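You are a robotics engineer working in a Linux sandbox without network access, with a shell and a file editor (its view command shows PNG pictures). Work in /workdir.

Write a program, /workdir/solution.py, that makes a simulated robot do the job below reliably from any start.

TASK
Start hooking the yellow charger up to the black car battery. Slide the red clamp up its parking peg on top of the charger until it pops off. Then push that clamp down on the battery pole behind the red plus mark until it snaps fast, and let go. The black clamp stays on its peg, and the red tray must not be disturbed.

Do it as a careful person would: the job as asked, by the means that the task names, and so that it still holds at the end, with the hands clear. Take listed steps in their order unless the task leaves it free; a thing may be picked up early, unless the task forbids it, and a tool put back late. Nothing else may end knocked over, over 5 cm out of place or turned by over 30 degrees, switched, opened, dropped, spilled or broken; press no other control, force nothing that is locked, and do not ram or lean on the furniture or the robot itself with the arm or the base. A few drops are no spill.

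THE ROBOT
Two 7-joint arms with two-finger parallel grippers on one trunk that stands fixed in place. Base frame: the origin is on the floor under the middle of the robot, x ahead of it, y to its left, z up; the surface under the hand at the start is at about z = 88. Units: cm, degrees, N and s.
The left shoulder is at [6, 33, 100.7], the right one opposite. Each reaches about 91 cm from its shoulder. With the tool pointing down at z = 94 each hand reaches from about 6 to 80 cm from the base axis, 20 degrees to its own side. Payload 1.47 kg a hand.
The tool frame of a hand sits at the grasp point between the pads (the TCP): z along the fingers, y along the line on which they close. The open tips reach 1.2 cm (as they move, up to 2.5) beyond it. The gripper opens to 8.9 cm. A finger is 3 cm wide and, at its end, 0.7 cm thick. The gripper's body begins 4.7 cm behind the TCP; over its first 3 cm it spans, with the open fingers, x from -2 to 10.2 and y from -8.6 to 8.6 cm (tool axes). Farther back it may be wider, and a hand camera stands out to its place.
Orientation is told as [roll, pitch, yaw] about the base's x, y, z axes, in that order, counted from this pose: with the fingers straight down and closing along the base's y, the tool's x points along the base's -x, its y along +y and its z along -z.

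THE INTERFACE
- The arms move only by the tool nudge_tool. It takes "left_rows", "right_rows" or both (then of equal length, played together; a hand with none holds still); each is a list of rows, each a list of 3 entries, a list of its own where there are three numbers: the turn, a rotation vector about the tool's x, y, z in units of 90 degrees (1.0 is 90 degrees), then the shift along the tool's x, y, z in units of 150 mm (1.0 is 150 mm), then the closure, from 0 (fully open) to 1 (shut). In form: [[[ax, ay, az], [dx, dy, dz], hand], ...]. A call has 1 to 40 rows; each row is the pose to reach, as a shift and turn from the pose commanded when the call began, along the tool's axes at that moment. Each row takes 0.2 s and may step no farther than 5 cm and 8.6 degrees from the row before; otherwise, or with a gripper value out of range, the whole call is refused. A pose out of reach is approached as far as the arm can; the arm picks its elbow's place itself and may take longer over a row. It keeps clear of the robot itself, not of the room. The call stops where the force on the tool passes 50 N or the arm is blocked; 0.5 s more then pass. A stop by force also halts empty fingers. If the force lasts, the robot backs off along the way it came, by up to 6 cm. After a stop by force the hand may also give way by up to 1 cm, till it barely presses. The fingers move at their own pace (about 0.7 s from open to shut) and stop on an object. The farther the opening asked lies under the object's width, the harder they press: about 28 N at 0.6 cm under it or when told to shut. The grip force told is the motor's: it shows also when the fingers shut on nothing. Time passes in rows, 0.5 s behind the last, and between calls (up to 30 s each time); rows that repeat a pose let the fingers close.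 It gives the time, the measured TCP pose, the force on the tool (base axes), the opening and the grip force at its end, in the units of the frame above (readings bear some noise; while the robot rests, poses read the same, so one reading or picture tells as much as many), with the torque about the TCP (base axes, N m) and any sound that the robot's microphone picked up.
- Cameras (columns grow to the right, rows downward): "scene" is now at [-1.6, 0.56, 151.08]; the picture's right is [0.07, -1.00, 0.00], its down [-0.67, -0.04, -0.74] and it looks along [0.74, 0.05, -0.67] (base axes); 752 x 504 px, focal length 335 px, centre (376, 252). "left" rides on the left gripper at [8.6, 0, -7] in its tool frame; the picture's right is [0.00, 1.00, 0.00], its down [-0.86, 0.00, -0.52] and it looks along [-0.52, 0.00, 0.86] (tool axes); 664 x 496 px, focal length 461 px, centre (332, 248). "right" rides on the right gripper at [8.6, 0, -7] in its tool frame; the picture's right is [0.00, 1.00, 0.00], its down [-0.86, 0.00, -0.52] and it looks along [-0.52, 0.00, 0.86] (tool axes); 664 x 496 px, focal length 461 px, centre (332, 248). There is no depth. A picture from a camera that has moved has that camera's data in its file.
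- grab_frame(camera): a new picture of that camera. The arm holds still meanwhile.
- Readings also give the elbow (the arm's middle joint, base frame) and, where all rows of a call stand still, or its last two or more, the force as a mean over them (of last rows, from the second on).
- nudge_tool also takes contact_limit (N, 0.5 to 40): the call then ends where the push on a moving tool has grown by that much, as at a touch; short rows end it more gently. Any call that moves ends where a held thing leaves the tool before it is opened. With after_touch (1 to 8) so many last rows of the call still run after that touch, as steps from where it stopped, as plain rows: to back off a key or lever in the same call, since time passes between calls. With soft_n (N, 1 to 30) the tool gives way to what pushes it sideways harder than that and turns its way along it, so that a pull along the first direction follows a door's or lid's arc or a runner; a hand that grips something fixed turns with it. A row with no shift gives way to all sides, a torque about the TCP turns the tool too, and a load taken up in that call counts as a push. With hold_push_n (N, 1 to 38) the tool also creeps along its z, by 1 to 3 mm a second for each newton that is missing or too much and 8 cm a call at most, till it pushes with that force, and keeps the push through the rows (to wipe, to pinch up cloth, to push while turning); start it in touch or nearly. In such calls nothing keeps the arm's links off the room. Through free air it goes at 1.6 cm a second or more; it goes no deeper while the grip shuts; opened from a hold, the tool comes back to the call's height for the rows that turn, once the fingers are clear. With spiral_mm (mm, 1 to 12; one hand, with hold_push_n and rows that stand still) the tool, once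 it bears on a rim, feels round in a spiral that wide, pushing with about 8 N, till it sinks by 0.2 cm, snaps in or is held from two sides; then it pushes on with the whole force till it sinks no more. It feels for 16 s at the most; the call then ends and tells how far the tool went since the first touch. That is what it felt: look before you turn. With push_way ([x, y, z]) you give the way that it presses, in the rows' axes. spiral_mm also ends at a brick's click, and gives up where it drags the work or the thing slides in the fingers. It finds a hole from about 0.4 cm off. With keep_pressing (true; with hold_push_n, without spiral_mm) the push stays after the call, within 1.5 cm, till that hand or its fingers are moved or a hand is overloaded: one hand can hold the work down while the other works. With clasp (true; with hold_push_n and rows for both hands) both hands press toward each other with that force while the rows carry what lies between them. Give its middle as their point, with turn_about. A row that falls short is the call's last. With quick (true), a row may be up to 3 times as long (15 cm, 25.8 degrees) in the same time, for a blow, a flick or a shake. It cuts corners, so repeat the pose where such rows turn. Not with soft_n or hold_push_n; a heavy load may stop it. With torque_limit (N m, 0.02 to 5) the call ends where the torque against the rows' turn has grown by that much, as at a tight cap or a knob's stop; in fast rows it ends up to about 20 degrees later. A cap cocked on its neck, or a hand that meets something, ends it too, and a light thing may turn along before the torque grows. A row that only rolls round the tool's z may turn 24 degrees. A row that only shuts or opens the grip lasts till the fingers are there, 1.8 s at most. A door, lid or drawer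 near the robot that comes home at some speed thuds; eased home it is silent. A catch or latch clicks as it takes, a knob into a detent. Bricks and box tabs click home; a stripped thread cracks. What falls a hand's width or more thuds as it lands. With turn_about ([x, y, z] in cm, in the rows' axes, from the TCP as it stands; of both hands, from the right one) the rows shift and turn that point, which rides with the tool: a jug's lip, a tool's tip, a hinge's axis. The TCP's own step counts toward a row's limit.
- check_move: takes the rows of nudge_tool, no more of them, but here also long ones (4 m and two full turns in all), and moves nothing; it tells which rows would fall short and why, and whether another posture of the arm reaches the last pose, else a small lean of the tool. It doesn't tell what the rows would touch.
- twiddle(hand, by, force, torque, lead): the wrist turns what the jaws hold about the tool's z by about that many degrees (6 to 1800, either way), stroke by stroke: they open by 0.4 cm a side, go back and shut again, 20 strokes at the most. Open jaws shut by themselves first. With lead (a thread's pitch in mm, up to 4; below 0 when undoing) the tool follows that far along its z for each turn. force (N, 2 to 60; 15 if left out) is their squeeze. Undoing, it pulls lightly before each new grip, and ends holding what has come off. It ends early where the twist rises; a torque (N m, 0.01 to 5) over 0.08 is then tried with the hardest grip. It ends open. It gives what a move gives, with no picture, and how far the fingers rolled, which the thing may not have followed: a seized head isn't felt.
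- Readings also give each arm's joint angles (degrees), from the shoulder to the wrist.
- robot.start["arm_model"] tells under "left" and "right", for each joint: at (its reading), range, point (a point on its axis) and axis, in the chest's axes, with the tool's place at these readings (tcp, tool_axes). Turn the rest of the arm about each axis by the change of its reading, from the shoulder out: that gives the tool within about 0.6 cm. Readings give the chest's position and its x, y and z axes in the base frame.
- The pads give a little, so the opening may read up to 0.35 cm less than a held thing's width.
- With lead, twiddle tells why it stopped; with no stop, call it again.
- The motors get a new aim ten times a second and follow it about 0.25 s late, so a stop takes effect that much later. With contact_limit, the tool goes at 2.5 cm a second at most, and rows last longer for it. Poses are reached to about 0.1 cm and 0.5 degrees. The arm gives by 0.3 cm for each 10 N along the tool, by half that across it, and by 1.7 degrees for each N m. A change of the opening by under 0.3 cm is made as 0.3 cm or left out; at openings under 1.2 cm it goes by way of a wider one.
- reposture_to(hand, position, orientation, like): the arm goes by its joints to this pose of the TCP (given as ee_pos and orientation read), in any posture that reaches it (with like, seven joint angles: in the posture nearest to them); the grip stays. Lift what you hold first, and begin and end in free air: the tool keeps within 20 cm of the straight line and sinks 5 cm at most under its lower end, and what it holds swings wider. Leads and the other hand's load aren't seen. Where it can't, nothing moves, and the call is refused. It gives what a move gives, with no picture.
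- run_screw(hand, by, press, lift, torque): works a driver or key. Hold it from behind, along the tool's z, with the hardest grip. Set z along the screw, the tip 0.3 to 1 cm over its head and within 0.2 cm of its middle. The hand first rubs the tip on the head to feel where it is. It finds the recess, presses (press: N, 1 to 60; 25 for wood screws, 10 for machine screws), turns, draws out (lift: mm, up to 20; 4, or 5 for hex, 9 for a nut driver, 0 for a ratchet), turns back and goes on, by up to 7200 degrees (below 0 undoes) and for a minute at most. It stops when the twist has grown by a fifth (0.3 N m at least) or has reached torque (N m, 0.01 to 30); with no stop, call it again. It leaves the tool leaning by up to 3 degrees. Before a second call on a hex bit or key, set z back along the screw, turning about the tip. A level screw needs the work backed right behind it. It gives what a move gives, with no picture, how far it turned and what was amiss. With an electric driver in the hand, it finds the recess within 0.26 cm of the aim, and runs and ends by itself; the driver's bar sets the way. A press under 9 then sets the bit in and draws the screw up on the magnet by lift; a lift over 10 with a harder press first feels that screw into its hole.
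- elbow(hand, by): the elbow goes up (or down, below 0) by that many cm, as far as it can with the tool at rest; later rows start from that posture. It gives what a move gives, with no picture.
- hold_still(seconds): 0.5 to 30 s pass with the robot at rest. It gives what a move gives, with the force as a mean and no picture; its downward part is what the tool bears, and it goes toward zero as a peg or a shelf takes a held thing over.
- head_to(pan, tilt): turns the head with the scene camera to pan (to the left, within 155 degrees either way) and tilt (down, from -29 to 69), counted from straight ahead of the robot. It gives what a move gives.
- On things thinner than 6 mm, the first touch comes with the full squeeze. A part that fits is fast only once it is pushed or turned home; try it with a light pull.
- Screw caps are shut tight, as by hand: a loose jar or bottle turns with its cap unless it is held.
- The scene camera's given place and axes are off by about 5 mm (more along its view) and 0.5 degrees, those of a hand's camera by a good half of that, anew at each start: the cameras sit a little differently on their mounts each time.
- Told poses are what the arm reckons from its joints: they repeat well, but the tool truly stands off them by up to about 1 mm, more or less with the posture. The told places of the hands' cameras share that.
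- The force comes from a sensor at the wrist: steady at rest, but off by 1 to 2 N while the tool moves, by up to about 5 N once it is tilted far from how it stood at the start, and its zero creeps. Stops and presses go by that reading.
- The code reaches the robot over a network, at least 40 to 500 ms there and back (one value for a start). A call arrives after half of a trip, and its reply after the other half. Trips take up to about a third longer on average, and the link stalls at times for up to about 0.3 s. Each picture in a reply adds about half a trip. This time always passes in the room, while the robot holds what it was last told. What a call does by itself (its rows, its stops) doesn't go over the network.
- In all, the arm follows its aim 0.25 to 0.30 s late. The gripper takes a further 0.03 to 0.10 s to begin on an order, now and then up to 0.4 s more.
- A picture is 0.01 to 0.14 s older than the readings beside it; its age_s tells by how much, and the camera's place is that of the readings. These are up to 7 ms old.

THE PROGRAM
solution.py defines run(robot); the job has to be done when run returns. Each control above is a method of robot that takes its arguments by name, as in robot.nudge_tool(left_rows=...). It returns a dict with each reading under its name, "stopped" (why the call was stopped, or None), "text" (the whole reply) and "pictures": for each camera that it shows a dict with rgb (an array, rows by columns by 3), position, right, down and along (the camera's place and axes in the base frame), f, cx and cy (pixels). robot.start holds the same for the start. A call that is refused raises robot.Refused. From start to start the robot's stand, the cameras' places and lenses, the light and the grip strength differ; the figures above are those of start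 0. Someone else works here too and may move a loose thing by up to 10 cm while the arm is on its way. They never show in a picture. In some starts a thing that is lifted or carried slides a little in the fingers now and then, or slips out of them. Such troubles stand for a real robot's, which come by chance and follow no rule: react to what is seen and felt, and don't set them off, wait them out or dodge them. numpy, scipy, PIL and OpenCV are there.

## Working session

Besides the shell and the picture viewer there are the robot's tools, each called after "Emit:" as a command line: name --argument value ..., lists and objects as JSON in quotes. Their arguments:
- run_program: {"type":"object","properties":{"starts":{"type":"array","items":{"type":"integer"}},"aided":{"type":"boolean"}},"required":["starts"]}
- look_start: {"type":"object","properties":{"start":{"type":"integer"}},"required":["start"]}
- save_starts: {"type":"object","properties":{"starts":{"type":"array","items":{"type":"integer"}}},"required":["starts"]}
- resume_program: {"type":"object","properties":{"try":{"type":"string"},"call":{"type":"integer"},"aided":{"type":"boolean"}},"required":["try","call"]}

Start 0 reads:
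t: 0.0
left_ee_pos: [29.54, 12.37, 133.12]
left_orientation: [0.0, -0.2, -0.3]
left_ft_force: [0.0, 0.0, 0.0]
left_ft_torque: [0.0, 0.0, 0.0]
left_grip_width: 8.89
left_finger_force: 0.1
left_joint angles: [37.0, -7.0, 3.5, 58.5, 0.4, 128.3, -139.5]
left_elbow: [7.12, 31.8, 130.4]
right_ee_pos: [29.78, -11.82, 133.02]
right_orientation: [0.0, 0.0, -0.1]
right_ft_force: [0.0, 0.0, 0.0]
right_ft_torque: [0.0, 0.0, 0.0]
right_grip_width: 8.89
right_finger_force: 0.0
right_joint angles: [39.1, -6.0, 2.1, 57.7, 0.3, 128.3, -138.5]
right_elbow: [7.52, -31.49, 130.4]
chest position: [-0.01, -0.01, 100.7]
chest axes: [[1.0, -0.0002, 0.0], [0.0002, 1.0, 0.0], [0.0, 0.0, 1.0]]
head pan, tilt: [3.8, 42.1]
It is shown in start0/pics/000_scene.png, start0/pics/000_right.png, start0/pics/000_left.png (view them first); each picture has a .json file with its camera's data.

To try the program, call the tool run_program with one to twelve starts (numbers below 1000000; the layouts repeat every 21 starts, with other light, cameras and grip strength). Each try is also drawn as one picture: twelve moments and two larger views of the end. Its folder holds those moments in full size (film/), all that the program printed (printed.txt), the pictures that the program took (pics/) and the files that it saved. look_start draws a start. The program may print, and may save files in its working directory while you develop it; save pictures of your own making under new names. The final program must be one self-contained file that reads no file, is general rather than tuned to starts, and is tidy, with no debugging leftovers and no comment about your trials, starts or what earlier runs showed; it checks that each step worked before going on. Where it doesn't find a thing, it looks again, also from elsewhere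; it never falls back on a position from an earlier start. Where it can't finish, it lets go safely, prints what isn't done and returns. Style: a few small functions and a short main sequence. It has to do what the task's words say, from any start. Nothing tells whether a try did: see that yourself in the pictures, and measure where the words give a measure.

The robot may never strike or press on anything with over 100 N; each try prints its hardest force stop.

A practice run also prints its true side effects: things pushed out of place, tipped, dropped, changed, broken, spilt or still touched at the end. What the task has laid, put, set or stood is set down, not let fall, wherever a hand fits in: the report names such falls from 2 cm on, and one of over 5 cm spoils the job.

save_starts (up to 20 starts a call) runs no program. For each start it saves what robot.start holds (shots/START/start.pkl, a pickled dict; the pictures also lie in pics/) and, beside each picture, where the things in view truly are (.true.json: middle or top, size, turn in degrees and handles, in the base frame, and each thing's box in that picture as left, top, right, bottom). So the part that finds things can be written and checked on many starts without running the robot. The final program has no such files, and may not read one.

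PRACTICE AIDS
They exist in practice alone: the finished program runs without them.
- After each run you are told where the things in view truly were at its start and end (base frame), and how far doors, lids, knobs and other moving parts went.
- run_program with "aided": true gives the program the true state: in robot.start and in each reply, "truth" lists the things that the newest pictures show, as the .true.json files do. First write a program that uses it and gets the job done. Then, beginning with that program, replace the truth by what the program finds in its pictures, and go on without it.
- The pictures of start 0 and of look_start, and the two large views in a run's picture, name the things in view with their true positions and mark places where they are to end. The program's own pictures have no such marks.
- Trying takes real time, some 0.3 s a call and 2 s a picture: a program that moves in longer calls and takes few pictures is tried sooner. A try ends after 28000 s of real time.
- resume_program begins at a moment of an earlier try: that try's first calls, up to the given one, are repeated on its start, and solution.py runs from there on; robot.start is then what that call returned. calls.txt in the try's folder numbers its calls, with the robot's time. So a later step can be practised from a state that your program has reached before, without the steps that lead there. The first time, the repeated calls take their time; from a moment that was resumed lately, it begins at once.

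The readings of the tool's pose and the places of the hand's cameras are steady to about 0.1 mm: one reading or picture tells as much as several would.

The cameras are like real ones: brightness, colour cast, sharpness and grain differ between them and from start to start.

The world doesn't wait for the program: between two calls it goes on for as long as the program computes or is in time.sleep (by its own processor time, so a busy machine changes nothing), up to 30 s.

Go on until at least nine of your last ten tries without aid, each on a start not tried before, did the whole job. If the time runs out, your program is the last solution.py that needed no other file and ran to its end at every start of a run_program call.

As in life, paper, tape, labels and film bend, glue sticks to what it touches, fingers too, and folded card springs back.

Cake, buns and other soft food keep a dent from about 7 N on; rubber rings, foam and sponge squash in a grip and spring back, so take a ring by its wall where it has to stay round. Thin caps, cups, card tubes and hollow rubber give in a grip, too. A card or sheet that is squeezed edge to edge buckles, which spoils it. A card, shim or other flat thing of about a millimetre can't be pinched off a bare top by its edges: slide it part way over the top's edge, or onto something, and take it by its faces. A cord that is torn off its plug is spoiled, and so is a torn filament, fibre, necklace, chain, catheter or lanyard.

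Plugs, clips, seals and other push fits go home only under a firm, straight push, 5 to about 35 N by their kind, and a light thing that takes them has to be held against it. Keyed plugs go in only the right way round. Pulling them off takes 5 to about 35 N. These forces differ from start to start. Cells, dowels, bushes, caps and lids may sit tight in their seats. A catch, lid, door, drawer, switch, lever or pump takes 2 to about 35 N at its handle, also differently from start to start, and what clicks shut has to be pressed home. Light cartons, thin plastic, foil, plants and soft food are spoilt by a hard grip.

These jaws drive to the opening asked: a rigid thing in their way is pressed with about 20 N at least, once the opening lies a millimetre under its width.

```bash
cd /workdir; ls -laR . | head -50; cat start0/pics/*.json
```

```text
.:
total 16
drwxr-xr-x  4 agent agent 4096 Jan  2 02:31 .
drwxr-xr-x 22 root  root  4096 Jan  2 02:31 ..
drwxr-xr-x  2 agent agent 4096 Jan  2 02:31 pics
drwxr-xr-x  3 agent agent 4096 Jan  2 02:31 start0

./pics:
total 8
drwxr-xr-x 2 agent agent 4096 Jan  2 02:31 .
drwxr-xr-x 4 agent agent 4096 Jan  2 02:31 ..

./start0:
total 12
drwxr-xr-x 3 agent agent 4096 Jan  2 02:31 .
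drwxr-xr-x 4 agent agent 4096 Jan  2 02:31 ..
drwxr-xr-x 2 agent agent 4096 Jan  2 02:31 pics

./start0/pics:
total 1328
drwxr-xr-x 2 agent agent   4096 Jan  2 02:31 .
drwxr-xr-x 3 agent agent   4096 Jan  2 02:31 ..
-rw-r--r-- 1 agent agent    195 Jan  1  1970 000_left.json
-rw-r--r-- 1 agent agent 390124 Jan  1  1970 000_left.png
-rw-r--r-- 1 agent agent    195 Jan  1  1970 000_right.json
-rw-r--r-- 1 agent agent 388484 Jan  1  1970 000_right.png
-rw-r--r-- 1 agent agent    192 Jan  1  1970 000_scene.json
-rw-r--r-- 1 agent agent 555764 Jan  1  1970 000_scene.png
{"position": [20.94, 12.43, 140.06], "right": [0.0043, 1.0, -0.0006], "down": [0.8545, -0.0033, 0.5195], "along": [0.5195, -0.0028, -0.8545], "f": 461.2, "cx": 332.0, "cy": 248.0, "age_s": 0.042}{"position": [21.24, -11.83, 139.99], "right": [0.0006, 1.0, 0.0002], "down": [0.8561, -0.0006, 0.5167], "along": [0.5167, -0.0001, -0.8561], "f": 461.2, "cx": 332.0, "cy": 248.0, "age_s": 0.036}{"position": [-1.6, 0.56, 151.08], "right": [0.0657, -0.9978, 0.0], "down": [-0.6695, -0.0441, -0.7415], "along": [0.7399, 0.0487, -0.671], "f": 334.7, "cx": 376.0, "cy": 252.0, "age_s": 0.04}
```

View /workdir/start0/pics/000_scene.png

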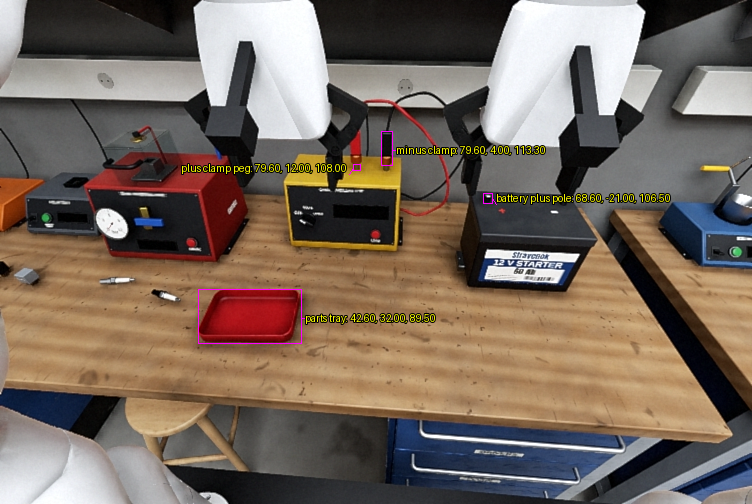

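View /workdir/start0/pics/000_right.png

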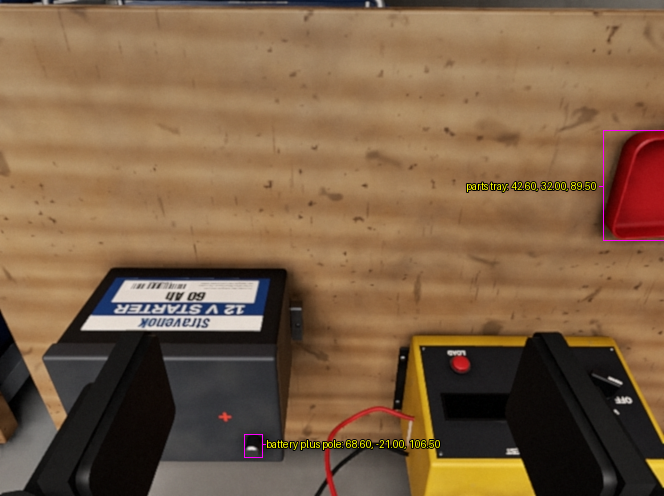

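View /workdir/start0/pics/000_left.png

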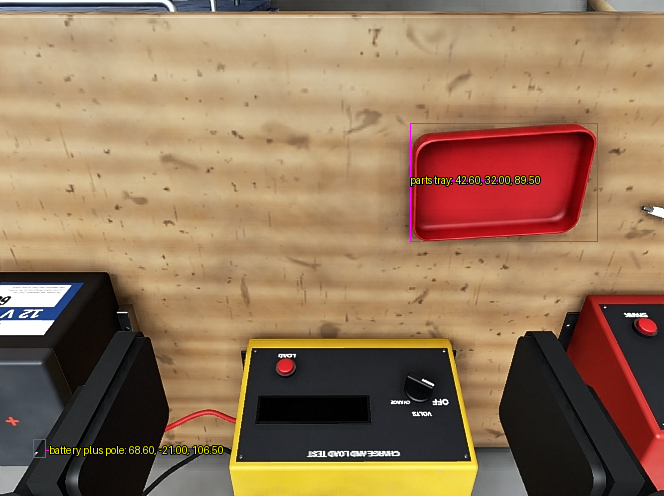

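Emit:
save_starts --starts '[0,1,2,3,4,5,6,7,8,9,10,11,12,13,14,15,16,17,18,19]'

```text
shots/0: start.pkl, pics/000_scene.true.json, pics/000_right.true.json, pics/000_left.true.json
shots/1: start.pkl, pics/000_scene.true.json, pics/000_right.true.json, pics/000_left.true.json
shots/2: start.pkl, pics/000_scene.true.json, pics/000_right.true.json, pics/000_left.true.json
shots/3: start.pkl, pics/000_scene.true.json, pics/000_right.true.json, pics/000_left.true.json
shots/4: start.pkl, pics/000_scene.true.json, pics/000_right.true.json, pics/000_left.true.json
shots/5: start.pkl, pics/000_scene.true.json, pics/000_right.true.json, pics/000_left.true.json
shots/6: start.pkl, pics/000_scene.true.json, pics/000_right.true.json, pics/000_left.true.json
shots/7: start.pkl, pics/000_scene.true.json, pics/000_right.true.json, pics/000_left.true.json
shots/8: start.pkl, pics/000_scene.true.json, pics/000_right.true.json, pics/000_left.true.json
shots/9: start.pkl, pics/000_scene.true.json, pics/000_right.true.json, pics/000_left.true.json
shots/10: start.pkl, pics/000_scene.true.json, pics/000_right.true.json, pics/000_left.true.json
shots/11: start.pkl, pics/000_scene.true.json, pics/000_right.true.json, pics/000_left.true.json
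shots/12: start.pkl, pics/000_scene.true.json, pics/000_right.true.json, pics/000_left.true.json
shots/13: start.pkl, pics/000_scene.true.json, pics/000_right.true.json, pics/000_left.true.json
shots/14: start.pkl, pics/000_scene.true.json, pics/000_right.true.json, pics/000_left.true.json
shots/15: start.pkl, pics/000_scene.true.json, pics/000_right.true.json, pics/000_left.true.json
shots/16: start.pkl, pics/000_scene.true.json, pics/000_right.true.json, pics/000_left.true.json
shots/17: start.pkl, pics/000_scene.true.json, pics/000_right.true.json, pics/000_left.true.json
shots/18: start.pkl, pics/000_scene.true.json, pics/000_right.true.json, pics/000_left.true.json
shots/19: start.pkl, pics/000_scene.true.json, pics/000_right.true.json, pics/000_left.true.json
```

```bash
cd /workdir; ls -R shots | head -40; ls pics | head; nproc; free -g; python3 -c "import cv2, scipy, numpy; print(cv2.__version__, scipy.__version__, numpy.__version__)"; python3 --version; pip list 2>/dev/null | head -50
```

```text
shots:
0
1
10
11
12
13
14
15
16
17
18
19
2
3
4
5
6
7
8
9

shots/0:
pics
start.pkl

shots/0/pics:
000_left.json
000_left.png
000_left.true.json
000_right.json
000_right.png
000_right.true.json
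000_scene.json
000_scene.png
000_scene.true.json

shots/1:
pics
start.pkl
2
               total        used        free      shared  buff/cache   available
Mem:               3           0           3           0           0           3
Swap:              0           0           0
4.12.0 1.16.1 2.3.5
Python 3.13.15
```

Emit:
save_starts --starts '[20,21,22]'

```text
shots/20: start.pkl, pics/000_scene.true.json, pics/000_right.true.json, pics/000_left.true.json
shots/21: start.pkl, pics/000_scene.true.json, pics/000_right.true.json, pics/000_left.true.json
shots/22: start.pkl, pics/000_scene.true.json, pics/000_right.true.json, pics/000_left.true.json
```

```bash
cd /workdir; cat shots/0/pics/*.true.json; echo; python3 -c "
import pickle
s=pickle.load(open('shots/0/start.pkl','rb'))
for k,v in s.items():
    if k=='pictures':
        for c,p in v.items(): print(c,{a:(b if a!='rgb' else b.shape) for a,b in p.items()})
    else: print(k,':',v)
"
```

```text
{"time_s": 0.0, "things": [{"name": "plus clamp peg", "centre": [79.6, 12.0, 108.0], "size": [1.8, 1.8, 2.0], "yaw": -90.0, "tilt": 0, "foot_top_z": [107.0, 109.0]}, {"name": "battery plus pole", "centre": [68.6, -21.0, 106.5], "size": [1.8, 1.8, 2.0], "yaw": -90.0, "tilt": 0, "foot_top_z": [105.5, 107.5], "box": [33, 439, 45, 457]}, {"name": "minus clamp", "centre": [79.6, 4.0, 113.3], "size": [3.0, 3.0, 8.5], "yaw": -90.0, "tilt": 0, "foot_top_z": [109.0, 117.6]}, {"name": "parts tray", "centre": [42.6, 32.0, 89.5], "size": [20.0, 13.0, 3.0], "yaw": -86.0, "tilt": 0, "foot_top_z": [88.0, 91.0], "box": [410, 123, 597, 241]}]}{"time_s": 0.0, "things": [{"name": "plus clamp peg", "centre": [79.6, 12.0, 108.0], "size": [1.8, 1.8, 2.0], "yaw": -90.0, "tilt": 0, "foot_top_z": [107.0, 109.0]}, {"name": "battery plus pole",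 "centre": [68.6, -21.0, 106.5], "size": [1.8, 1.8, 2.0], "yaw": -90.0, "tilt": 0, "foot_top_z": [105.5, 107.5], "box": [244, 434, 262, 457]}, {"name": "minus clamp", "centre": [79.6, 4.0, 113.3], "size": [3.0, 3.0, 8.5], "yaw": -90.0, "tilt": 0, "foot_top_z": [109.0, 117.6]}, {"name": "parts tray", "centre": [42.6, 32.0, 89.5], "size": [20.0, 13.0, 3.0], "yaw": -86.0, "tilt": 0, "foot_top_z": [88.0, 91.0], "box": [603, 130, 664, 240]}]}{"time_s": 0.0, "things": [{"name": "plus clamp peg", "centre": [79.6, 12.0, 108.0], "size": [1.8, 1.8, 2.0], "yaw": -90.0, "tilt": 0, "foot_top_z": [107.0, 109.0], "box": [353, 164, 360, 170]}, {"name": "battery plus pole", "centre": [68.6, -21.0, 106.5], "size": [1.8, 1.8, 2.0], "yaw": -90.0, "tilt": 0, "foot_top_z": [105.5, 107.5], "box": [483, 193, 492, 203]}, {"name": "minus clamp", "centre": [79.6, 4.0, 113.3], "size": [3.0, 3.0, 8.5], "yaw": -90.0, "tilt": 0, "foot_top_z": [109.0, 117.6], "box": [381, 131, 392, 165]}, {"name": "parts tray", "centre": [42.6, 32.0, 89.5], "size": [20.0, 13.0, 3.0], "yaw": -86.0, "tilt": 0, "foot_top_z": [88.0, 91.0], "box": [198, 289, 301, 343]}]}
stopped : None
text : t: 0.0
left_ee_pos: [29.54, 12.37, 133.12]
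left_orientation: [0.0, -0.2, -0.3]
left_ft_force: [0.0, 0.0, 0.0]
left_ft_torque: [0.0, 0.0, 0.0]
left_grip_width: 8.89
left_finger_force: 0.1
left_joint angles: [37.0, -7.0, 3.5, 58.5, 0.4, 128.3, -139.5]
left_elbow: [7.12, 31.8, 130.4]
right_ee_pos: [29.78, -11.82, 133.02]
right_orientation: [0.0, 0.0, -0.1]
right_ft_force: [0.0, 0.0, 0.0]
right_ft_torque: [0.0, 0.0, 0.0]
right_grip_width: 8.89
right_finger_force: 0.0
right_joint angles: [39.1, -6.0, 2.1, 57.7, 0.3, 128.3, -138.5]
right_elbow: [7.52, -31.49, 130.4]
chest position: [-0.01, -0.01, 100.7]
chest axes: [[1.0, -0.0002, 0.0], [0.0002, 1.0, 0.0], [0.0, 0.0, 1.0]]
head pan, tilt: [3.8, 42.1]
t : 0.0
left_ee_pos : [29.54, 12.37, 133.12]
left_orientation : [0.0, -0.2, -0.3]
left_ft_force : [0.0, 0.0, 0.0]
left_ft_torque : [0.0, 0.0, 0.0]
left_grip_width : 8.89
left_finger_force : 0.1
left_joint angles : [37.0, -7.0, 3.5, 58.5, 0.4, 128.3, -139.5]
left_elbow : [7.12, 31.8, 130.4]
right_ee_pos : [29.78, -11.82, 133.02]
right_orientation : [0.0, 0.0, -0.1]
right_ft_force : [0.0, 0.0, 0.0]
right_ft_torque : [0.0, 0.0, 0.0]
right_grip_width : 8.89
right_finger_force : 0.0
right_joint angles : [39.1, -6.0, 2.1, 57.7, 0.3, 128.3, -138.5]
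right_elbow : [7.52, -31.49, 130.4]
chest position : [-0.01, -0.01, 100.7]
chest axes : [[1.0, -0.0002, 0.0], [0.0002, 1.0, 0.0], [0.0, 0.0, 1.0]]
head pan, tilt : [3.8, 42.1]
scene {'position': array([ -1.6 ,   0.56, 151.08]), 'right': array([ 0.0657, -0.9978,  0.    ]), 'down': array([-0.6695, -0.0441, -0.7415]), 'along': array([ 0.7399,  0.0487, -0.671 ]), 'f': 334.7, 'cx': 376.0, 'cy': 252.0, 'age_s': 0.04, 'rgb': (504, 752, 3)}
right {'position': array([ 21.24, -11.83, 139.99]), 'right': array([6.e-04, 1.e+00, 2.e-04]), 'down': array([ 8.561e-01, -6.000e-04,  5.167e-01]), 'along': array([ 5.167e-01, -1.000e-04, -8.561e-01]), 'f': 461.2, 'cx': 332.0, 'cy': 248.0, 'age_s': 0.036, 'rgb': (496, 664, 3)}
left {'position': array([ 20.94,  12.43, 140.06]), 'right': array([ 4.3e-03,  1.0e+00, -6.0e-04]), 'down': array([ 0.8545, -0.0033,  0.5195]), 'along': array([ 0.5195, -0.0028, -0.8545]), 'f': 461.2, 'cx': 332.0, 'cy': 248.0, 'age_s': 0.042, 'rgb': (496, 664, 3)}
arm_model : {'left': {'at': [36.96, -7.01, 3.5, 58.53, 0.45, 128.32, -139.54], 'range': [[-175.0, 175.0], [-116.0, 118.0], [-175.0, 175.0], [-3.0, 181.0], [-175.0, 175.0], [-95.0, 178.0], [-175.0, 175.0]], 'point': [[6.0, 33.0, 0.0], [6.0, 33.0, 0.0], [3.14, 35.15, 29.08], [7.11, 31.77, 29.72], [23.72, 17.34, 57.09], [23.72, 17.34, 57.09], [29.5, 12.38, 47.41]], 'axis': [[0.0, 0.0, -1.0], [0.6013, 0.799, 0.0], [0.0975, -0.0734, -0.9925], [0.6486, 0.7611, 0.0075], [-0.5929, 0.5114, -0.622], [0.6523, 0.7579, 0.0013], [-0.0027, 0.0006, 1.0]], 'slides': [False, False, False, False, False, False, False], 'tcp': [29.54, 12.37, 32.43], 'tool_axes': [[-1.0, 0.0044, -0.0027], [0.0044, 1.0, -0.0005], [0.0027, -0.0006, -1.0]]}, 'right': {'at': [39.12, -6.01, 2.1, 57.73, 0.34, 128.29, -138.54], 'range': [[-175.0, 175.0], [-116.0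, 118.0], [-175.0, 175.0], [-3.0, 181.0], [-175.0, 175.0], [-95.0, 178.0], [-175.0, 175.0]], 'point': [[6.0, -33.0, 0.0], [6.0, -33.0, 0.0], [3.62, -34.94, 29.14], [7.55, -31.5, 29.69], [24.09, -16.87, 56.99], [24.09, -16.87, 56.99], [29.79, -11.83, 47.29]], 'axis': [[0.0, 0.0, 1.0], [-0.631, 0.7758, 0.0], [-0.0813, -0.0661, 0.9945], [-0.6588, 0.7523, -0.0038], [0.589, 0.5189, 0.6195], [-0.6615, 0.75, 0.0008], [-0.0006, 0.0005, -1.0]], 'slides': [False, False, False, False, False, False, False], 'tcp': [29.78, -11.83, 32.31], 'tool_axes': [[-1.0, 0.0008, 0.0006], [0.0008, 1.0, 0.0005], [-0.0006, 0.0005, -1.0]]}}
```

```bash
cd /workdir; python3 -c "
import json,pickle
import numpy as np
from PIL import Image, ImageDraw
for s in range(23):
    d={}
    for c in ['scene','left','right']:
        for t in json.load(open(f'shots/{s}/pics/000_{c}.true.json'))['things']:
            d[t['name']]=t
    st=pickle.load(open(f'shots/{s}/start.pkl','rb'))
    print(s, ' | '.join(f\"{k[:10]} {v['centre']} {v['size']} {v['yaw']}\" for k,v in d.items()))
    print('     ', st['left_ee_pos'], st['right_ee_pos'], st['head pan, tilt'], st['chest position'], st['pictures']['scene']['f'], st['pictures']['left']['f'])
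for k in range(0,23,6):
    im=Image.new('RGB',(752*2,504*3))
    for i in range(6):
        if k+i>22: break
        st=pickle.load(open(f'shots/{k+i}/start.pkl','rb'))
        a=Image.fromarray(st['pictures']['scene']['rgb']); ImageDraw.Draw(a).text((5,5),str(k+i),fill=(255,0,255))
        im.paste(a,((i%2)*752,(i//2)*504))
    im.save(f'/tmp/m{k}.png')
"
```

```text
0 plus clamp [79.6, 12.0, 108.0] [1.8, 1.8, 2.0] -90.0 | battery pl [68.6, -21.0, 106.5] [1.8, 1.8, 2.0] -90.0 | minus clam [79.6, 4.0, 113.3] [3.0, 3.0, 8.5] -90.0 | parts tray [42.6, 32.0, 89.5] [20.0, 13.0, 3.0] -86.0
      [29.54, 12.37, 133.12] [29.78, -11.82, 133.02] [3.8, 42.1] [-0.01, -0.01, 100.7] 334.7 461.2
1 battery pl [73.6, -16.0, 106.5] [1.8, 1.8, 2.0] -90.0 | minus clam [84.6, 9.0, 113.3] [3.0, 3.0, 8.5] -90.0 | parts tray [47.6, 37.0, 89.5] [20.0, 13.0, 3.0] -86.0
      [27.37, 53.14, 133.06] [30.51, -9.75, 133.04] [12.6, 39.0] [-0.0, -0.0, 100.69] 283.9 461.2
2 battery pl [68.6, -16.0, 106.5] [1.8, 1.8, 2.0] -90.0 | minus clam [79.6, 9.0, 113.3] [3.0, 3.0, 8.5] -90.0 | parts tray [42.6, 37.0, 89.5] [20.0, 13.0, 3.0] -86.0
      [28.52, 14.46, 133.08] [30.2, -10.66, 133.01] [15.7, 43.9] [-0.0, 0.01, 100.71] 295.2 461.2Traceback (most recent call last):
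  File "<string>", line 11, in <module>
    print(s, ' | '.join(f"{k[:10]} {v['centre']} {v['size']} {v['yaw']}" for k,v in d.items()))
             ~~~~~~~~~~^^^^^^^^^^^^^^^^^^^^^^^^^^^^^^^^^^^^^^^^^^^^^^^^^^^^^^^^^^^^^^^^^^^^^^^
  File "<string>", line 11, in <genexpr>
    print(s, ' | '.join(f"{k[:10]} {v['centre']} {v['size']} {v['yaw']}" for k,v in d.items()))
                                                  ~^^^^^^^^
KeyError: 'size'
```

View /tmp/m0.png

```text
The path /tmp/m0.png does not exist. Please provide a valid path.
```

View /tmp/m6.png

```text
The path /tmp/m6.png does not exist. Please provide a valid path.
```

```bash
cd /workdir; cat shots/3/pics/000_scene.true.json; python3 -c "
import json,pickle
import numpy as np
from PIL import Image, ImageDraw
for s in range(23):
    d={}
    for c in ['scene','left','right']:
        for t in json.load(open(f'shots/{s}/pics/000_{c}.true.json'))['things']:
            d[t['name']]=t
    st=pickle.load(open(f'shots/{s}/start.pkl','rb'))
    print(s, ' | '.join(f\"{k[:14]} {v.get('centre',v.get('top'))} {v.get('yaw')}\" for k,v in d.items()))
    print('     ', st['left_ee_pos'], st['right_ee_pos'], st['head pan, tilt'], st['chest position'], st['pictures']['scene']['f'], st['pictures']['left']['f'])
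for k in range(0,23,6):
    im=Image.new('RGB',(752*2,504*3))
    for i in range(6):
        if k+i>22: break
        st=pickle.load(open(f'shots/{k+i}/start.pkl','rb'))
        a=Image.fromarray(st['pictures']['scene']['rgb']); ImageDraw.Draw(a).text((5,5),str(k+i),fill=(255,0,255))
        im.paste(a,((i%2)*752,(i//2)*504))
    im.save(f'/tmp/m{k}.png')
"
```

```text
{"time_s": 0.0, "things": [{"name": "plus clamp peg", "centre": [79.6, 12.0, 108.0], "size": [1.8, 1.8, 2.0], "yaw": -90.0, "tilt": 0, "foot_top_z": [107.0, 109.0], "box": [358, 177, 366, 184]}, {"name": "battery plus pole", "centre": [68.6, -21.0, 106.5], "size": [1.8, 1.8, 2.0], "yaw": -90.0, "tilt": 0, "foot_top_z": [105.5, 107.5], "box": [508, 214, 518, 226]}, {"name": "minus clamp", "centre": [79.6, 4.0, 113.3], "size": [3.0, 3.0, 8.5], "yaw": -90.0, "tilt": 0, "foot_top_z": [109.0, 117.6], "box": [390, 140, 404, 179]}, {"name": "parts tray", "centre": [42.6, 32.0, 89.5], "size": [20.0, 13.0, 3.0], "yaw": -86.0, "tilt": 0, "foot_top_z": [88.0, 91.0], "box": [169, 318, 292, 385]}, {"name": "chamber air valve", "centre": [59.0, 60.4, 101.8], "handles": [[59.0, 59.1, 101.8]], "moves": "turns", "axis": [-0.96, 0.0, 0.26], "pivot": [60.6, 63.0, 101.4], "now": -0.0, "shut_open": [0.0, 90.0], "box": [105, 233, 138, 243]}]}0 plus clamp peg [79.6, 12.0, 108.0] -90.0 | battery plus p [68.6, -21.0, 106.5] -90.0 | minus clamp [79.6, 4.0, 113.3] -90.0 | parts tray [42.6, 32.0, 89.5] -86.0
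      [29.54, 12.37, 133.12] [29.78, -11.82, 133.02] [3.8, 42.1] [-0.01, -0.01, 100.7] 334.7 461.2
1 battery plus p [73.6, -16.0, 106.5] -90.0 | minus clamp [84.6, 9.0, 113.3] -90.0 | parts tray [47.6, 37.0, 89.5] -86.0
      [27.37, 53.14, 133.06] [30.51, -9.75, 133.04] [12.6, 39.0] [-0.0, -0.0, 100.69] 283.9 461.2
2 battery plus p [68.6, -16.0, 106.5] -90.0 | minus clamp [79.6, 9.0, 113.3] -90.0 | parts tray [42.6, 37.0, 89.5] -86.0
      [28.52, 14.46, 133.08] [30.2, -10.66, 133.01] [15.7, 43.9] [-0.0, 0.01, 100.71] 295.2 461.2
3 plus clamp peg [79.6, 12.0, 108.0] -90.0 | battery plus p [68.6, -21.0, 106.5] -90.0 | minus clamp [79.6, 4.0, 113.3] -90.0 | parts tray [42.6, 32.0, 89.5] -86.0 | chamber air va [59.0, 60.4, 101.8] None
      [28.66, 51.63, 133.06] [27.28, -16.77, 133.02] [6.2, 38.7] [-0.01, 0.01, 100.69] 390.0 461.2
4 battery plus p [73.6, -16.0, 106.5] -90.0 | minus clamp [84.6, 9.0, 113.3] -90.0 | parts tray [47.6, 37.0, 89.5] -86.0
      [27.35, 53.16, 133.07] [28.83, -14.02, 133.01] [13.3, 37.1] [-0.0, -0.01, 100.7] 280.2 461.2
5 plus clamp peg [79.6, 17.0, 108.0] -90.0 | battery plus p [68.6, -16.0, 106.5] -90.0 | minus clamp [79.6, 9.0, 113.3] -90.0 | parts tray [42.6, 37.0, 89.5] -86.0
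      [27.36, 53.16, 133.04] [30.54, -9.69, 133.05] [15.3, 35.9] [0.01, 0.03, 100.71] 328.1 461.2
6 plus clamp peg [79.6, 12.0, 108.0] -90.0 | battery plus p [68.6, -21.0, 106.5] -90.0 | minus clamp [79.6, 4.0, 113.3] -90.0 | parts tray [42.6, 32.0, 89.5] -86.0
      [29.34, 13.0, 133.05] [28.91, -13.84, 133.06] [15.8, 36.3] [-0.02, -0.01, 100.72] 352.7 461.2
7 battery plus p [73.6, -16.0, 106.5] -90.0 | minus clamp [84.6, 9.0, 113.3] -90.0 | parts tray [47.6, 37.0, 89.5] -86.0
      [27.36, 53.12, 133.03] [30.26, -10.54, 132.96] [13.9, 42.7] [-0.01, -0.0, 100.69] 312.7 461.2
8 battery plus p [68.6, -16.0, 106.5] -90.0 | minus clamp [79.6, 9.0, 113.3] -90.0 | parts tray [42.6, 37.0, 89.5] -86.0
      [28.26, 15.16, 133.06] [28.75, -14.14, 133.05] [11.6, 33.5] [0.01, 0.0, 100.72] 322.6 461.2
9 plus clamp peg [79.6, 12.0, 108.0] -90.0 | battery plus p [68.6, -21.0, 106.5] -90.0 | minus clamp [79.6, 4.0, 113.3] -90.0 | parts tray [42.6, 32.0, 89.5] -86.0
      [29.45, 12.58, 133.05] [29.23, -13.19, 133.04] [2.1, 41.1] [-0.01, 0.01, 100.7] 363.7 461.2
10 plus clamp peg [84.6, 17.0, 108.0] -90.0 | battery plus p [73.6, -16.0, 106.5] -90.0 | minus clamp [84.6, 9.0, 113.3] -90.0 | parts tray [47.6, 37.0, 89.5] -86.0
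      [28.79, 14.03, 135.43] [30.51, -9.6, 133.01] [7.5, 41.4] [0.02, -0.0, 100.7] 363.4 461.2
11 plus clamp peg [79.6, 17.0, 108.0] -90.0 | battery plus p [68.6, -16.0, 106.5] -90.0 | minus clamp [79.6, 9.0, 113.3] -90.0 | parts tray [42.6, 37.0, 89.5] -86.0
      [28.78, 14.0, 133.07] [30.13, -10.91, 133.0] [9.1, 40.4] [-0.01, 0.01, 100.7] 340.5 461.2
12 plus clamp peg [84.6, 17.0, 108.0] -90.0 | battery plus p [73.6, -16.0, 106.5] -90.0 | minus clamp [84.6, 9.0, 113.3] -90.0 | parts tray [47.6, 37.0, 89.5] -86.0
      [28.51, 14.57, 133.04] [28.47, -14.84, 133.12] [6.6, 39.4] [-0.01, -0.0, 100.7] 354.1 461.2
13 plus clamp peg [79.6, 17.0, 108.0] -90.0 | battery plus p [68.6, -16.0, 106.5] -90.0 | minus clamp [79.6, 9.0, 113.3] -90.0 | parts tray [42.6, 37.0, 89.5] -86.0
      [28.59, 14.41, 133.04] [28.97, -13.8, 133.06] [7.5, 35.2] [0.01, -0.01, 100.71] 381.1 461.2
14 plus clamp peg [84.6, 17.0, 108.0] -90.0 | battery plus p [73.6, -16.0, 106.5] -90.0 | minus clamp [84.6, 9.0, 113.3] -90.0 | parts tray [47.6, 37.0, 89.5] -86.0
      [27.39, 53.12, 133.05] [29.57, -12.24, 133.11] [14.1, 34.6] [0.01, -0.02, 100.7] 335.5 461.2
15 battery plus p [68.6, -16.0, 106.5] -90.0 | minus clamp [79.6, 9.0, 113.3] -90.0 | parts tray [42.6, 37.0, 89.5] -86.0
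      [27.38, 53.13, 133.02] [29.46, -12.57, 133.03] [11.5, 37.4] [-0.01, 0.0, 100.69] 295.1 461.2
16 plus clamp peg [84.6, 17.0, 108.0] -90.0 | battery plus p [73.6, -16.0, 106.5] -90.0 | minus clamp [84.6, 9.0, 113.3] -90.0 | parts tray [47.6, 37.0, 89.5] -86.0
      [27.41, 53.18, 133.16] [30.36, -10.2, 133.04] [14.8, 38.5] [0.0, -0.0, 100.69] 380.7 461.2
17 plus clamp peg [79.6, 17.0, 108.0] -90.0 | battery plus p [68.6, -16.0, 106.5] -90.0 | minus clamp [79.6, 9.0, 113.3] -90.0 | parts tray [42.6, 37.0, 89.5] -86.0
      [27.37, 53.15, 133.01] [30.63, -9.42, 133.06] [6.2, 35.9] [-0.02, 0.0, 100.7] 325.6 461.2
18 plus clamp peg [84.6, 17.0, 108.0] -90.0 | battery plus p [73.6, -16.0, 106.5] -90.0 | minus clamp [84.6, 9.0, 113.3] -90.0 | parts tray [47.6, 37.0, 89.5] -86.0
      [27.39, 53.17, 133.05] [28.34, -14.81, 133.02] [16.9, 38.4] [-0.0, -0.0, 100.69] 328.5 461.2
19 plus clamp peg [79.6, 17.0, 108.0] -90.0 | battery plus p [68.6, -16.0, 106.5] -90.0 | minus clamp [79.6, 9.0, 113.3] -90.0 | parts tray [42.6, 37.0, 89.5] -86.0
      [27.34, 53.16, 133.03] [29.33, -12.92, 133.08] [11.1, 41.4] [-0.01, -0.01, 100.71] 342.2 461.2
20 plus clamp peg [79.6, 17.0, 108.0] -90.0 | battery plus p [68.6, -16.0, 106.5] -90.0 | minus clamp [79.6, 9.0, 113.3] -90.0 | parts tray [42.6, 37.0, 89.5] -86.0
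      [27.33, 53.18, 133.06] [30.17, -10.83, 133.02] [6.0, 42.4] [0.0, 0.0, 100.69] 356.3 461.2
21 plus clamp peg [79.6, 12.0, 108.0] -90.0 | battery plus p [68.6, -21.0, 106.5] -90.0 | minus clamp [79.6, 4.0, 113.3] -90.0 | parts tray [42.6, 32.0, 89.5] -86.0 | chamber air va [59.0, 60.4, 101.8] None
      [28.67, 51.67, 133.05] [27.18, -17.01, 133.05] [17.5, 43.1] [-0.0, 0.01, 100.69] 365.1 461.2
22 battery plus p [73.6, -16.0, 106.5] -90.0 | minus clamp [84.6, 9.0, 113.3] -90.0 | parts tray [47.6, 37.0, 89.5] -86.0
      [27.34, 53.22, 133.05] [28.74, -14.19, 132.98] [23.8, 35.9] [-0.01, 0.01, 100.7] 302.8 461.2
```

View /tmp/m0.png

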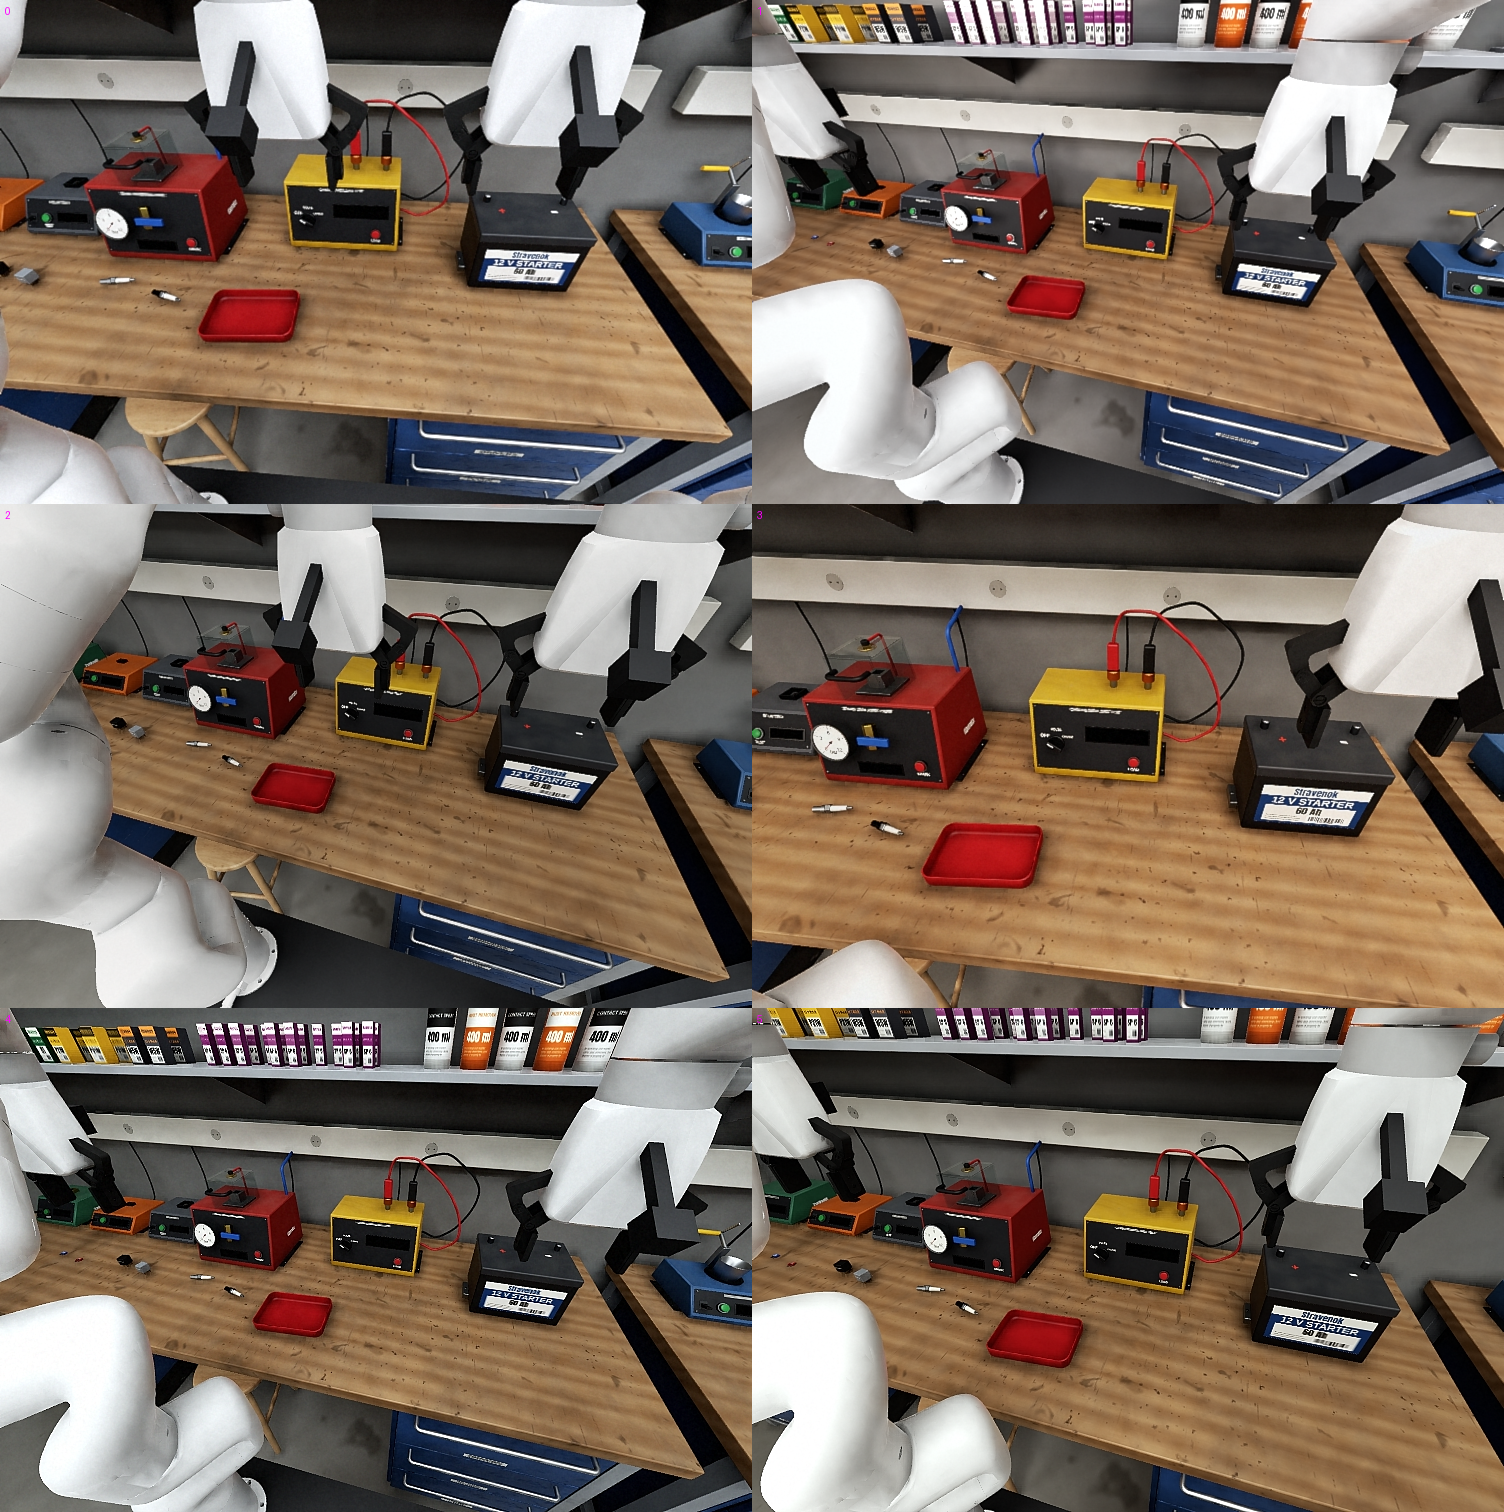

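View /tmp/m6.png

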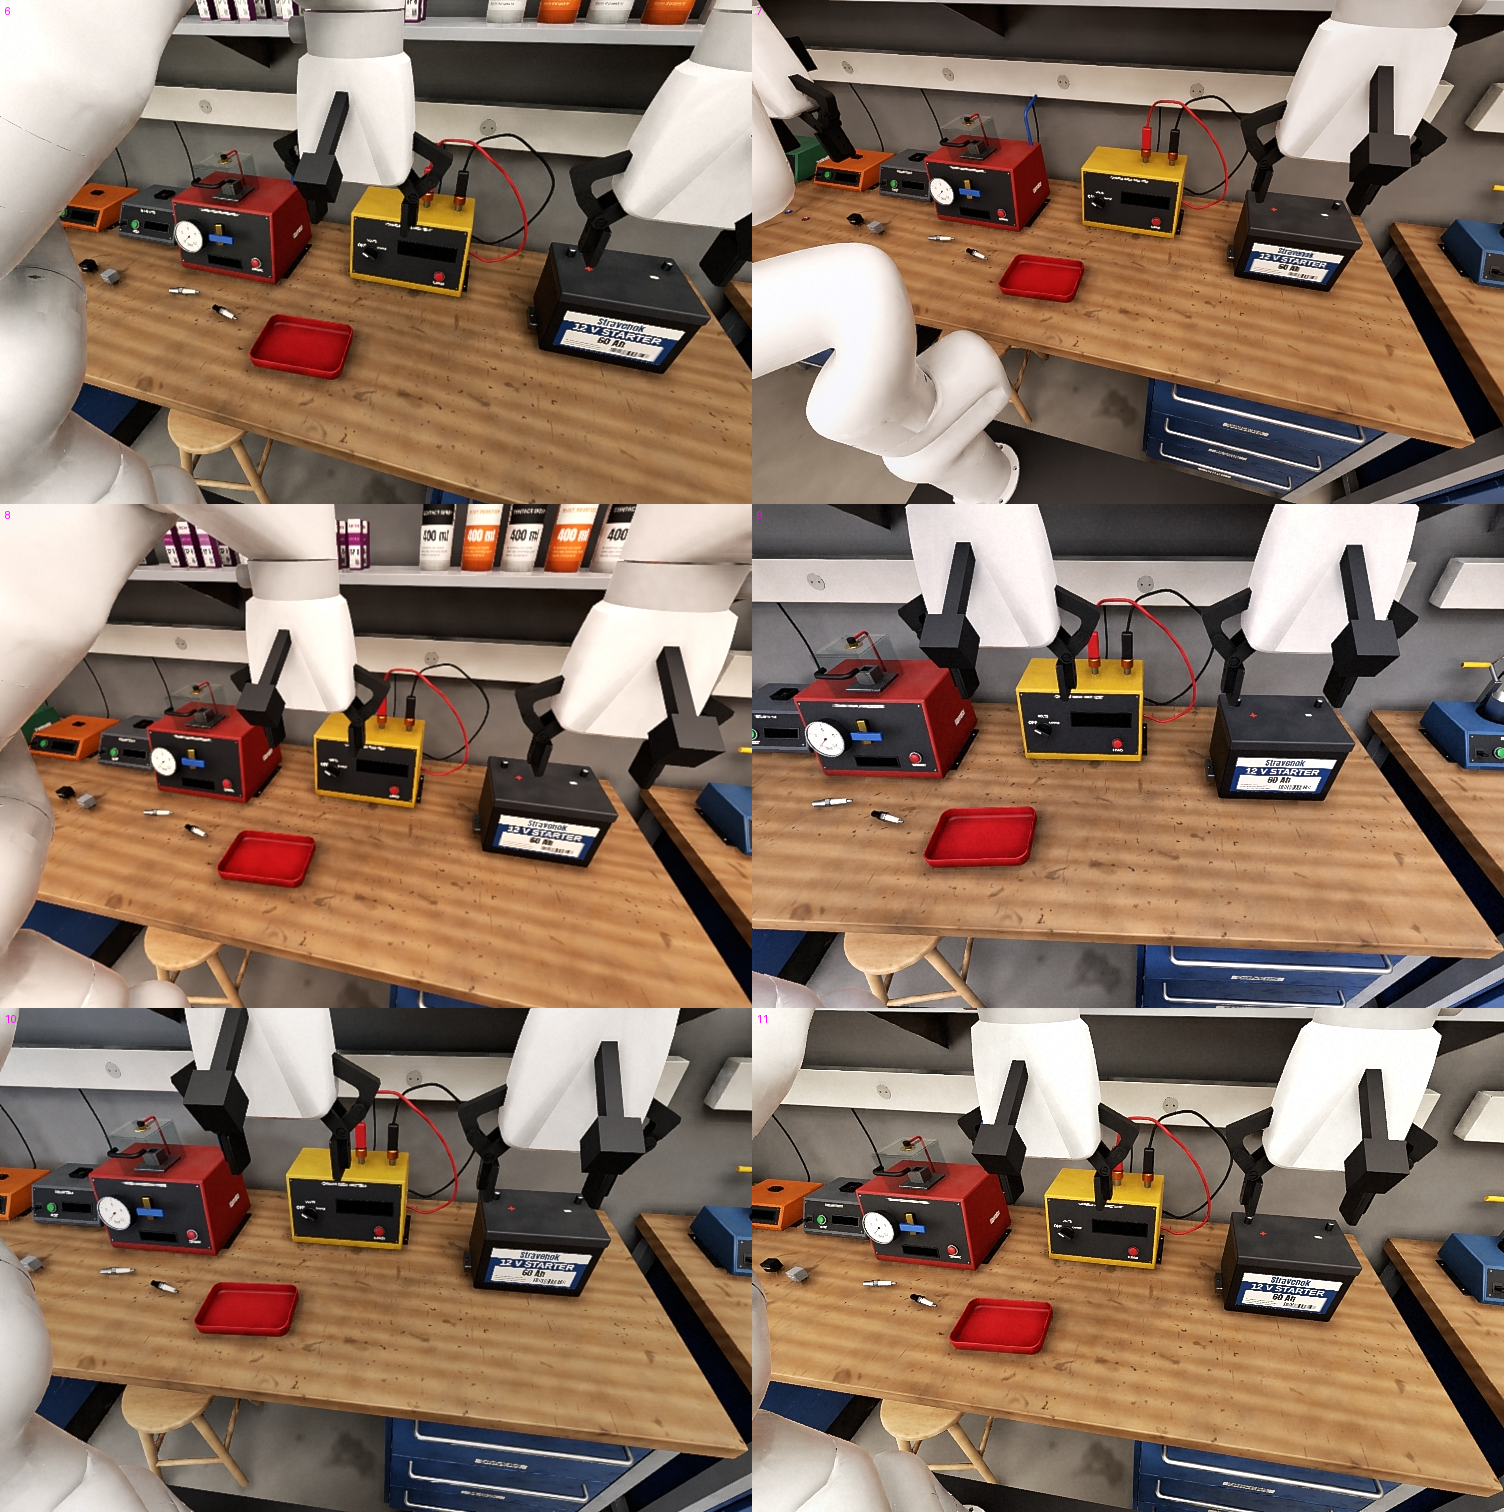

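```bash
cd /workdir; python3 -c "
import pickle
from PIL import Image
st=pickle.load(open('shots/3/start.pkl','rb'))
a=Image.fromarray(st['pictures']['scene']['rgb']).crop((260,80,660,340)).resize((1600,1040),Image.LANCZOS); a.save('/tmp/z.png')
for s in [1,3,10,21]:
    st=pickle.load(open(f'shots/{s}/start.pkl','rb')); print(s,st['text'])
"
```

```text
1 t: 0.0
left_ee_pos: [27.37, 53.14, 133.06]
left_orientation: [0.0, 0.0, -0.1]
left_ft_force: [0.0, 0.0, 0.0]
left_ft_torque: [0.0, 0.0, 0.0]
left_grip_width: 8.88
left_finger_force: 0.1
left_joint angles: [-50.0, -10.9, 4.8, 62.7, 1.2, 128.2, 135.4]
left_elbow: [6.08, 32.41, 130.49]
right_ee_pos: [30.51, -9.75, 133.04]
right_orientation: [0.0, 0.0, -0.1]
right_ft_force: [0.0, 0.0, 0.0]
right_ft_torque: [0.0, 0.0, 0.0]
right_grip_width: 8.88
right_finger_force: 0.1
right_joint angles: [39.1, -1.5, 4.2, 52.5, 0.1, 129.0, -136.6]
right_elbow: [9.21, -29.9, 130.09]
chest position: [-0.0, -0.0, 100.69]
chest axes: [[1.0, -0.0002, 0.0], [0.0002, 1.0, 0.0], [0.0, 0.0, 1.0]]
head pan, tilt: [12.6, 39.0]
3 t: 0.0
left_ee_pos: [28.66, 51.63, 133.06]
left_orientation: [-0.1, 0.0, -0.1]
left_ft_force: [0.0, 0.0, 0.0]
left_ft_torque: [0.0, 0.0, 0.0]
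left_grip_width: 8.88
left_finger_force: 0.1
left_joint angles: [-48.2, -10.9, 6.3, 62.6, 1.5, 128.3, 138.9]
left_elbow: [6.21, 32.32, 130.5]
right_ee_pos: [27.28, -16.77, 133.02]
right_orientation: [0.0, 0.1, 0.0]
right_ft_force: [0.0, 0.0, 0.0]
right_ft_torque: [0.0, 0.0, 0.0]
right_grip_width: 8.88
right_finger_force: 0.1
right_joint angles: [48.3, -15.7, -6.9, 67.0, -2.3, 128.6, -139.8]
right_elbow: [4.5, -35.58, 130.29]
chest position: [-0.01, 0.01, 100.69]
chest axes: [[1.0, -0.0002, 0.0], [0.0002, 1.0, 0.0], [0.0, 0.0, 1.0]]
head pan, tilt: [6.2, 38.7]
10 t: 0.0
left_ee_pos: [28.79, 14.03, 135.43]
left_orientation: [0.0, 0.0, 0.0]
left_ft_force: [0.0, 0.0, 0.0]
left_ft_torque: [0.0, 0.0, 0.0]
left_grip_width: 8.88
left_finger_force: 0.1
left_joint angles: [31.8, -3.3, 7.0, 47.8, 0.6, 135.5, -140.8]
left_elbow: [8.59, 30.6, 130.32]
right_ee_pos: [30.51, -9.6, 133.01]
right_orientation: [0.0, 0.1, 0.0]
right_ft_force: [0.0, 0.0, 0.0]
right_ft_torque: [0.0, 0.0, 0.0]
right_grip_width: 8.88
right_finger_force: 0.0
right_joint angles: [30.8, -1.4, 12.3, 52.4, 0.4, 129.0, -136.7]
right_elbow: [9.21, -29.81, 130.1]
chest position: [0.02, -0.0, 100.7]
chest axes: [[1.0, -0.0002, 0.0], [0.0002, 1.0, 0.0], [0.0, 0.0, 1.0]]
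head pan, tilt: [7.5, 41.4]
21 t: 0.0
left_ee_pos: [28.67, 51.67, 133.05]
left_orientation: [0.0, 0.0, 0.0]
left_ft_force: [0.0, 0.0, 0.0]
left_ft_torque: [0.0, 0.0, 0.0]
left_grip_width: 8.88
left_finger_force: 0.0
left_joint angles: [-47.8, -10.9, 6.0, 62.7, 1.4, 128.2, 139.0]
left_elbow: [6.1, 32.32, 130.5]
right_ee_pos: [27.18, -17.01, 133.05]
right_orientation: [0.1, 0.0, -0.1]
right_ft_force: [0.0, 0.0, 0.0]
right_ft_torque: [0.0, 0.0, 0.0]
right_grip_width: 8.88
right_finger_force: 0.1
right_joint angles: [48.7, -16.2, -7.2, 67.4, -2.5, 128.6, -139.7]
right_elbow: [4.39, -35.82, 130.29]
chest position: [-0.0, 0.01, 100.69]
chest axes: [[1.0, -0.0002, 0.0], [0.0002, 1.0, 0.0], [0.0, 0.0, 1.0]]
head pan, tilt: [17.5, 43.1]
```

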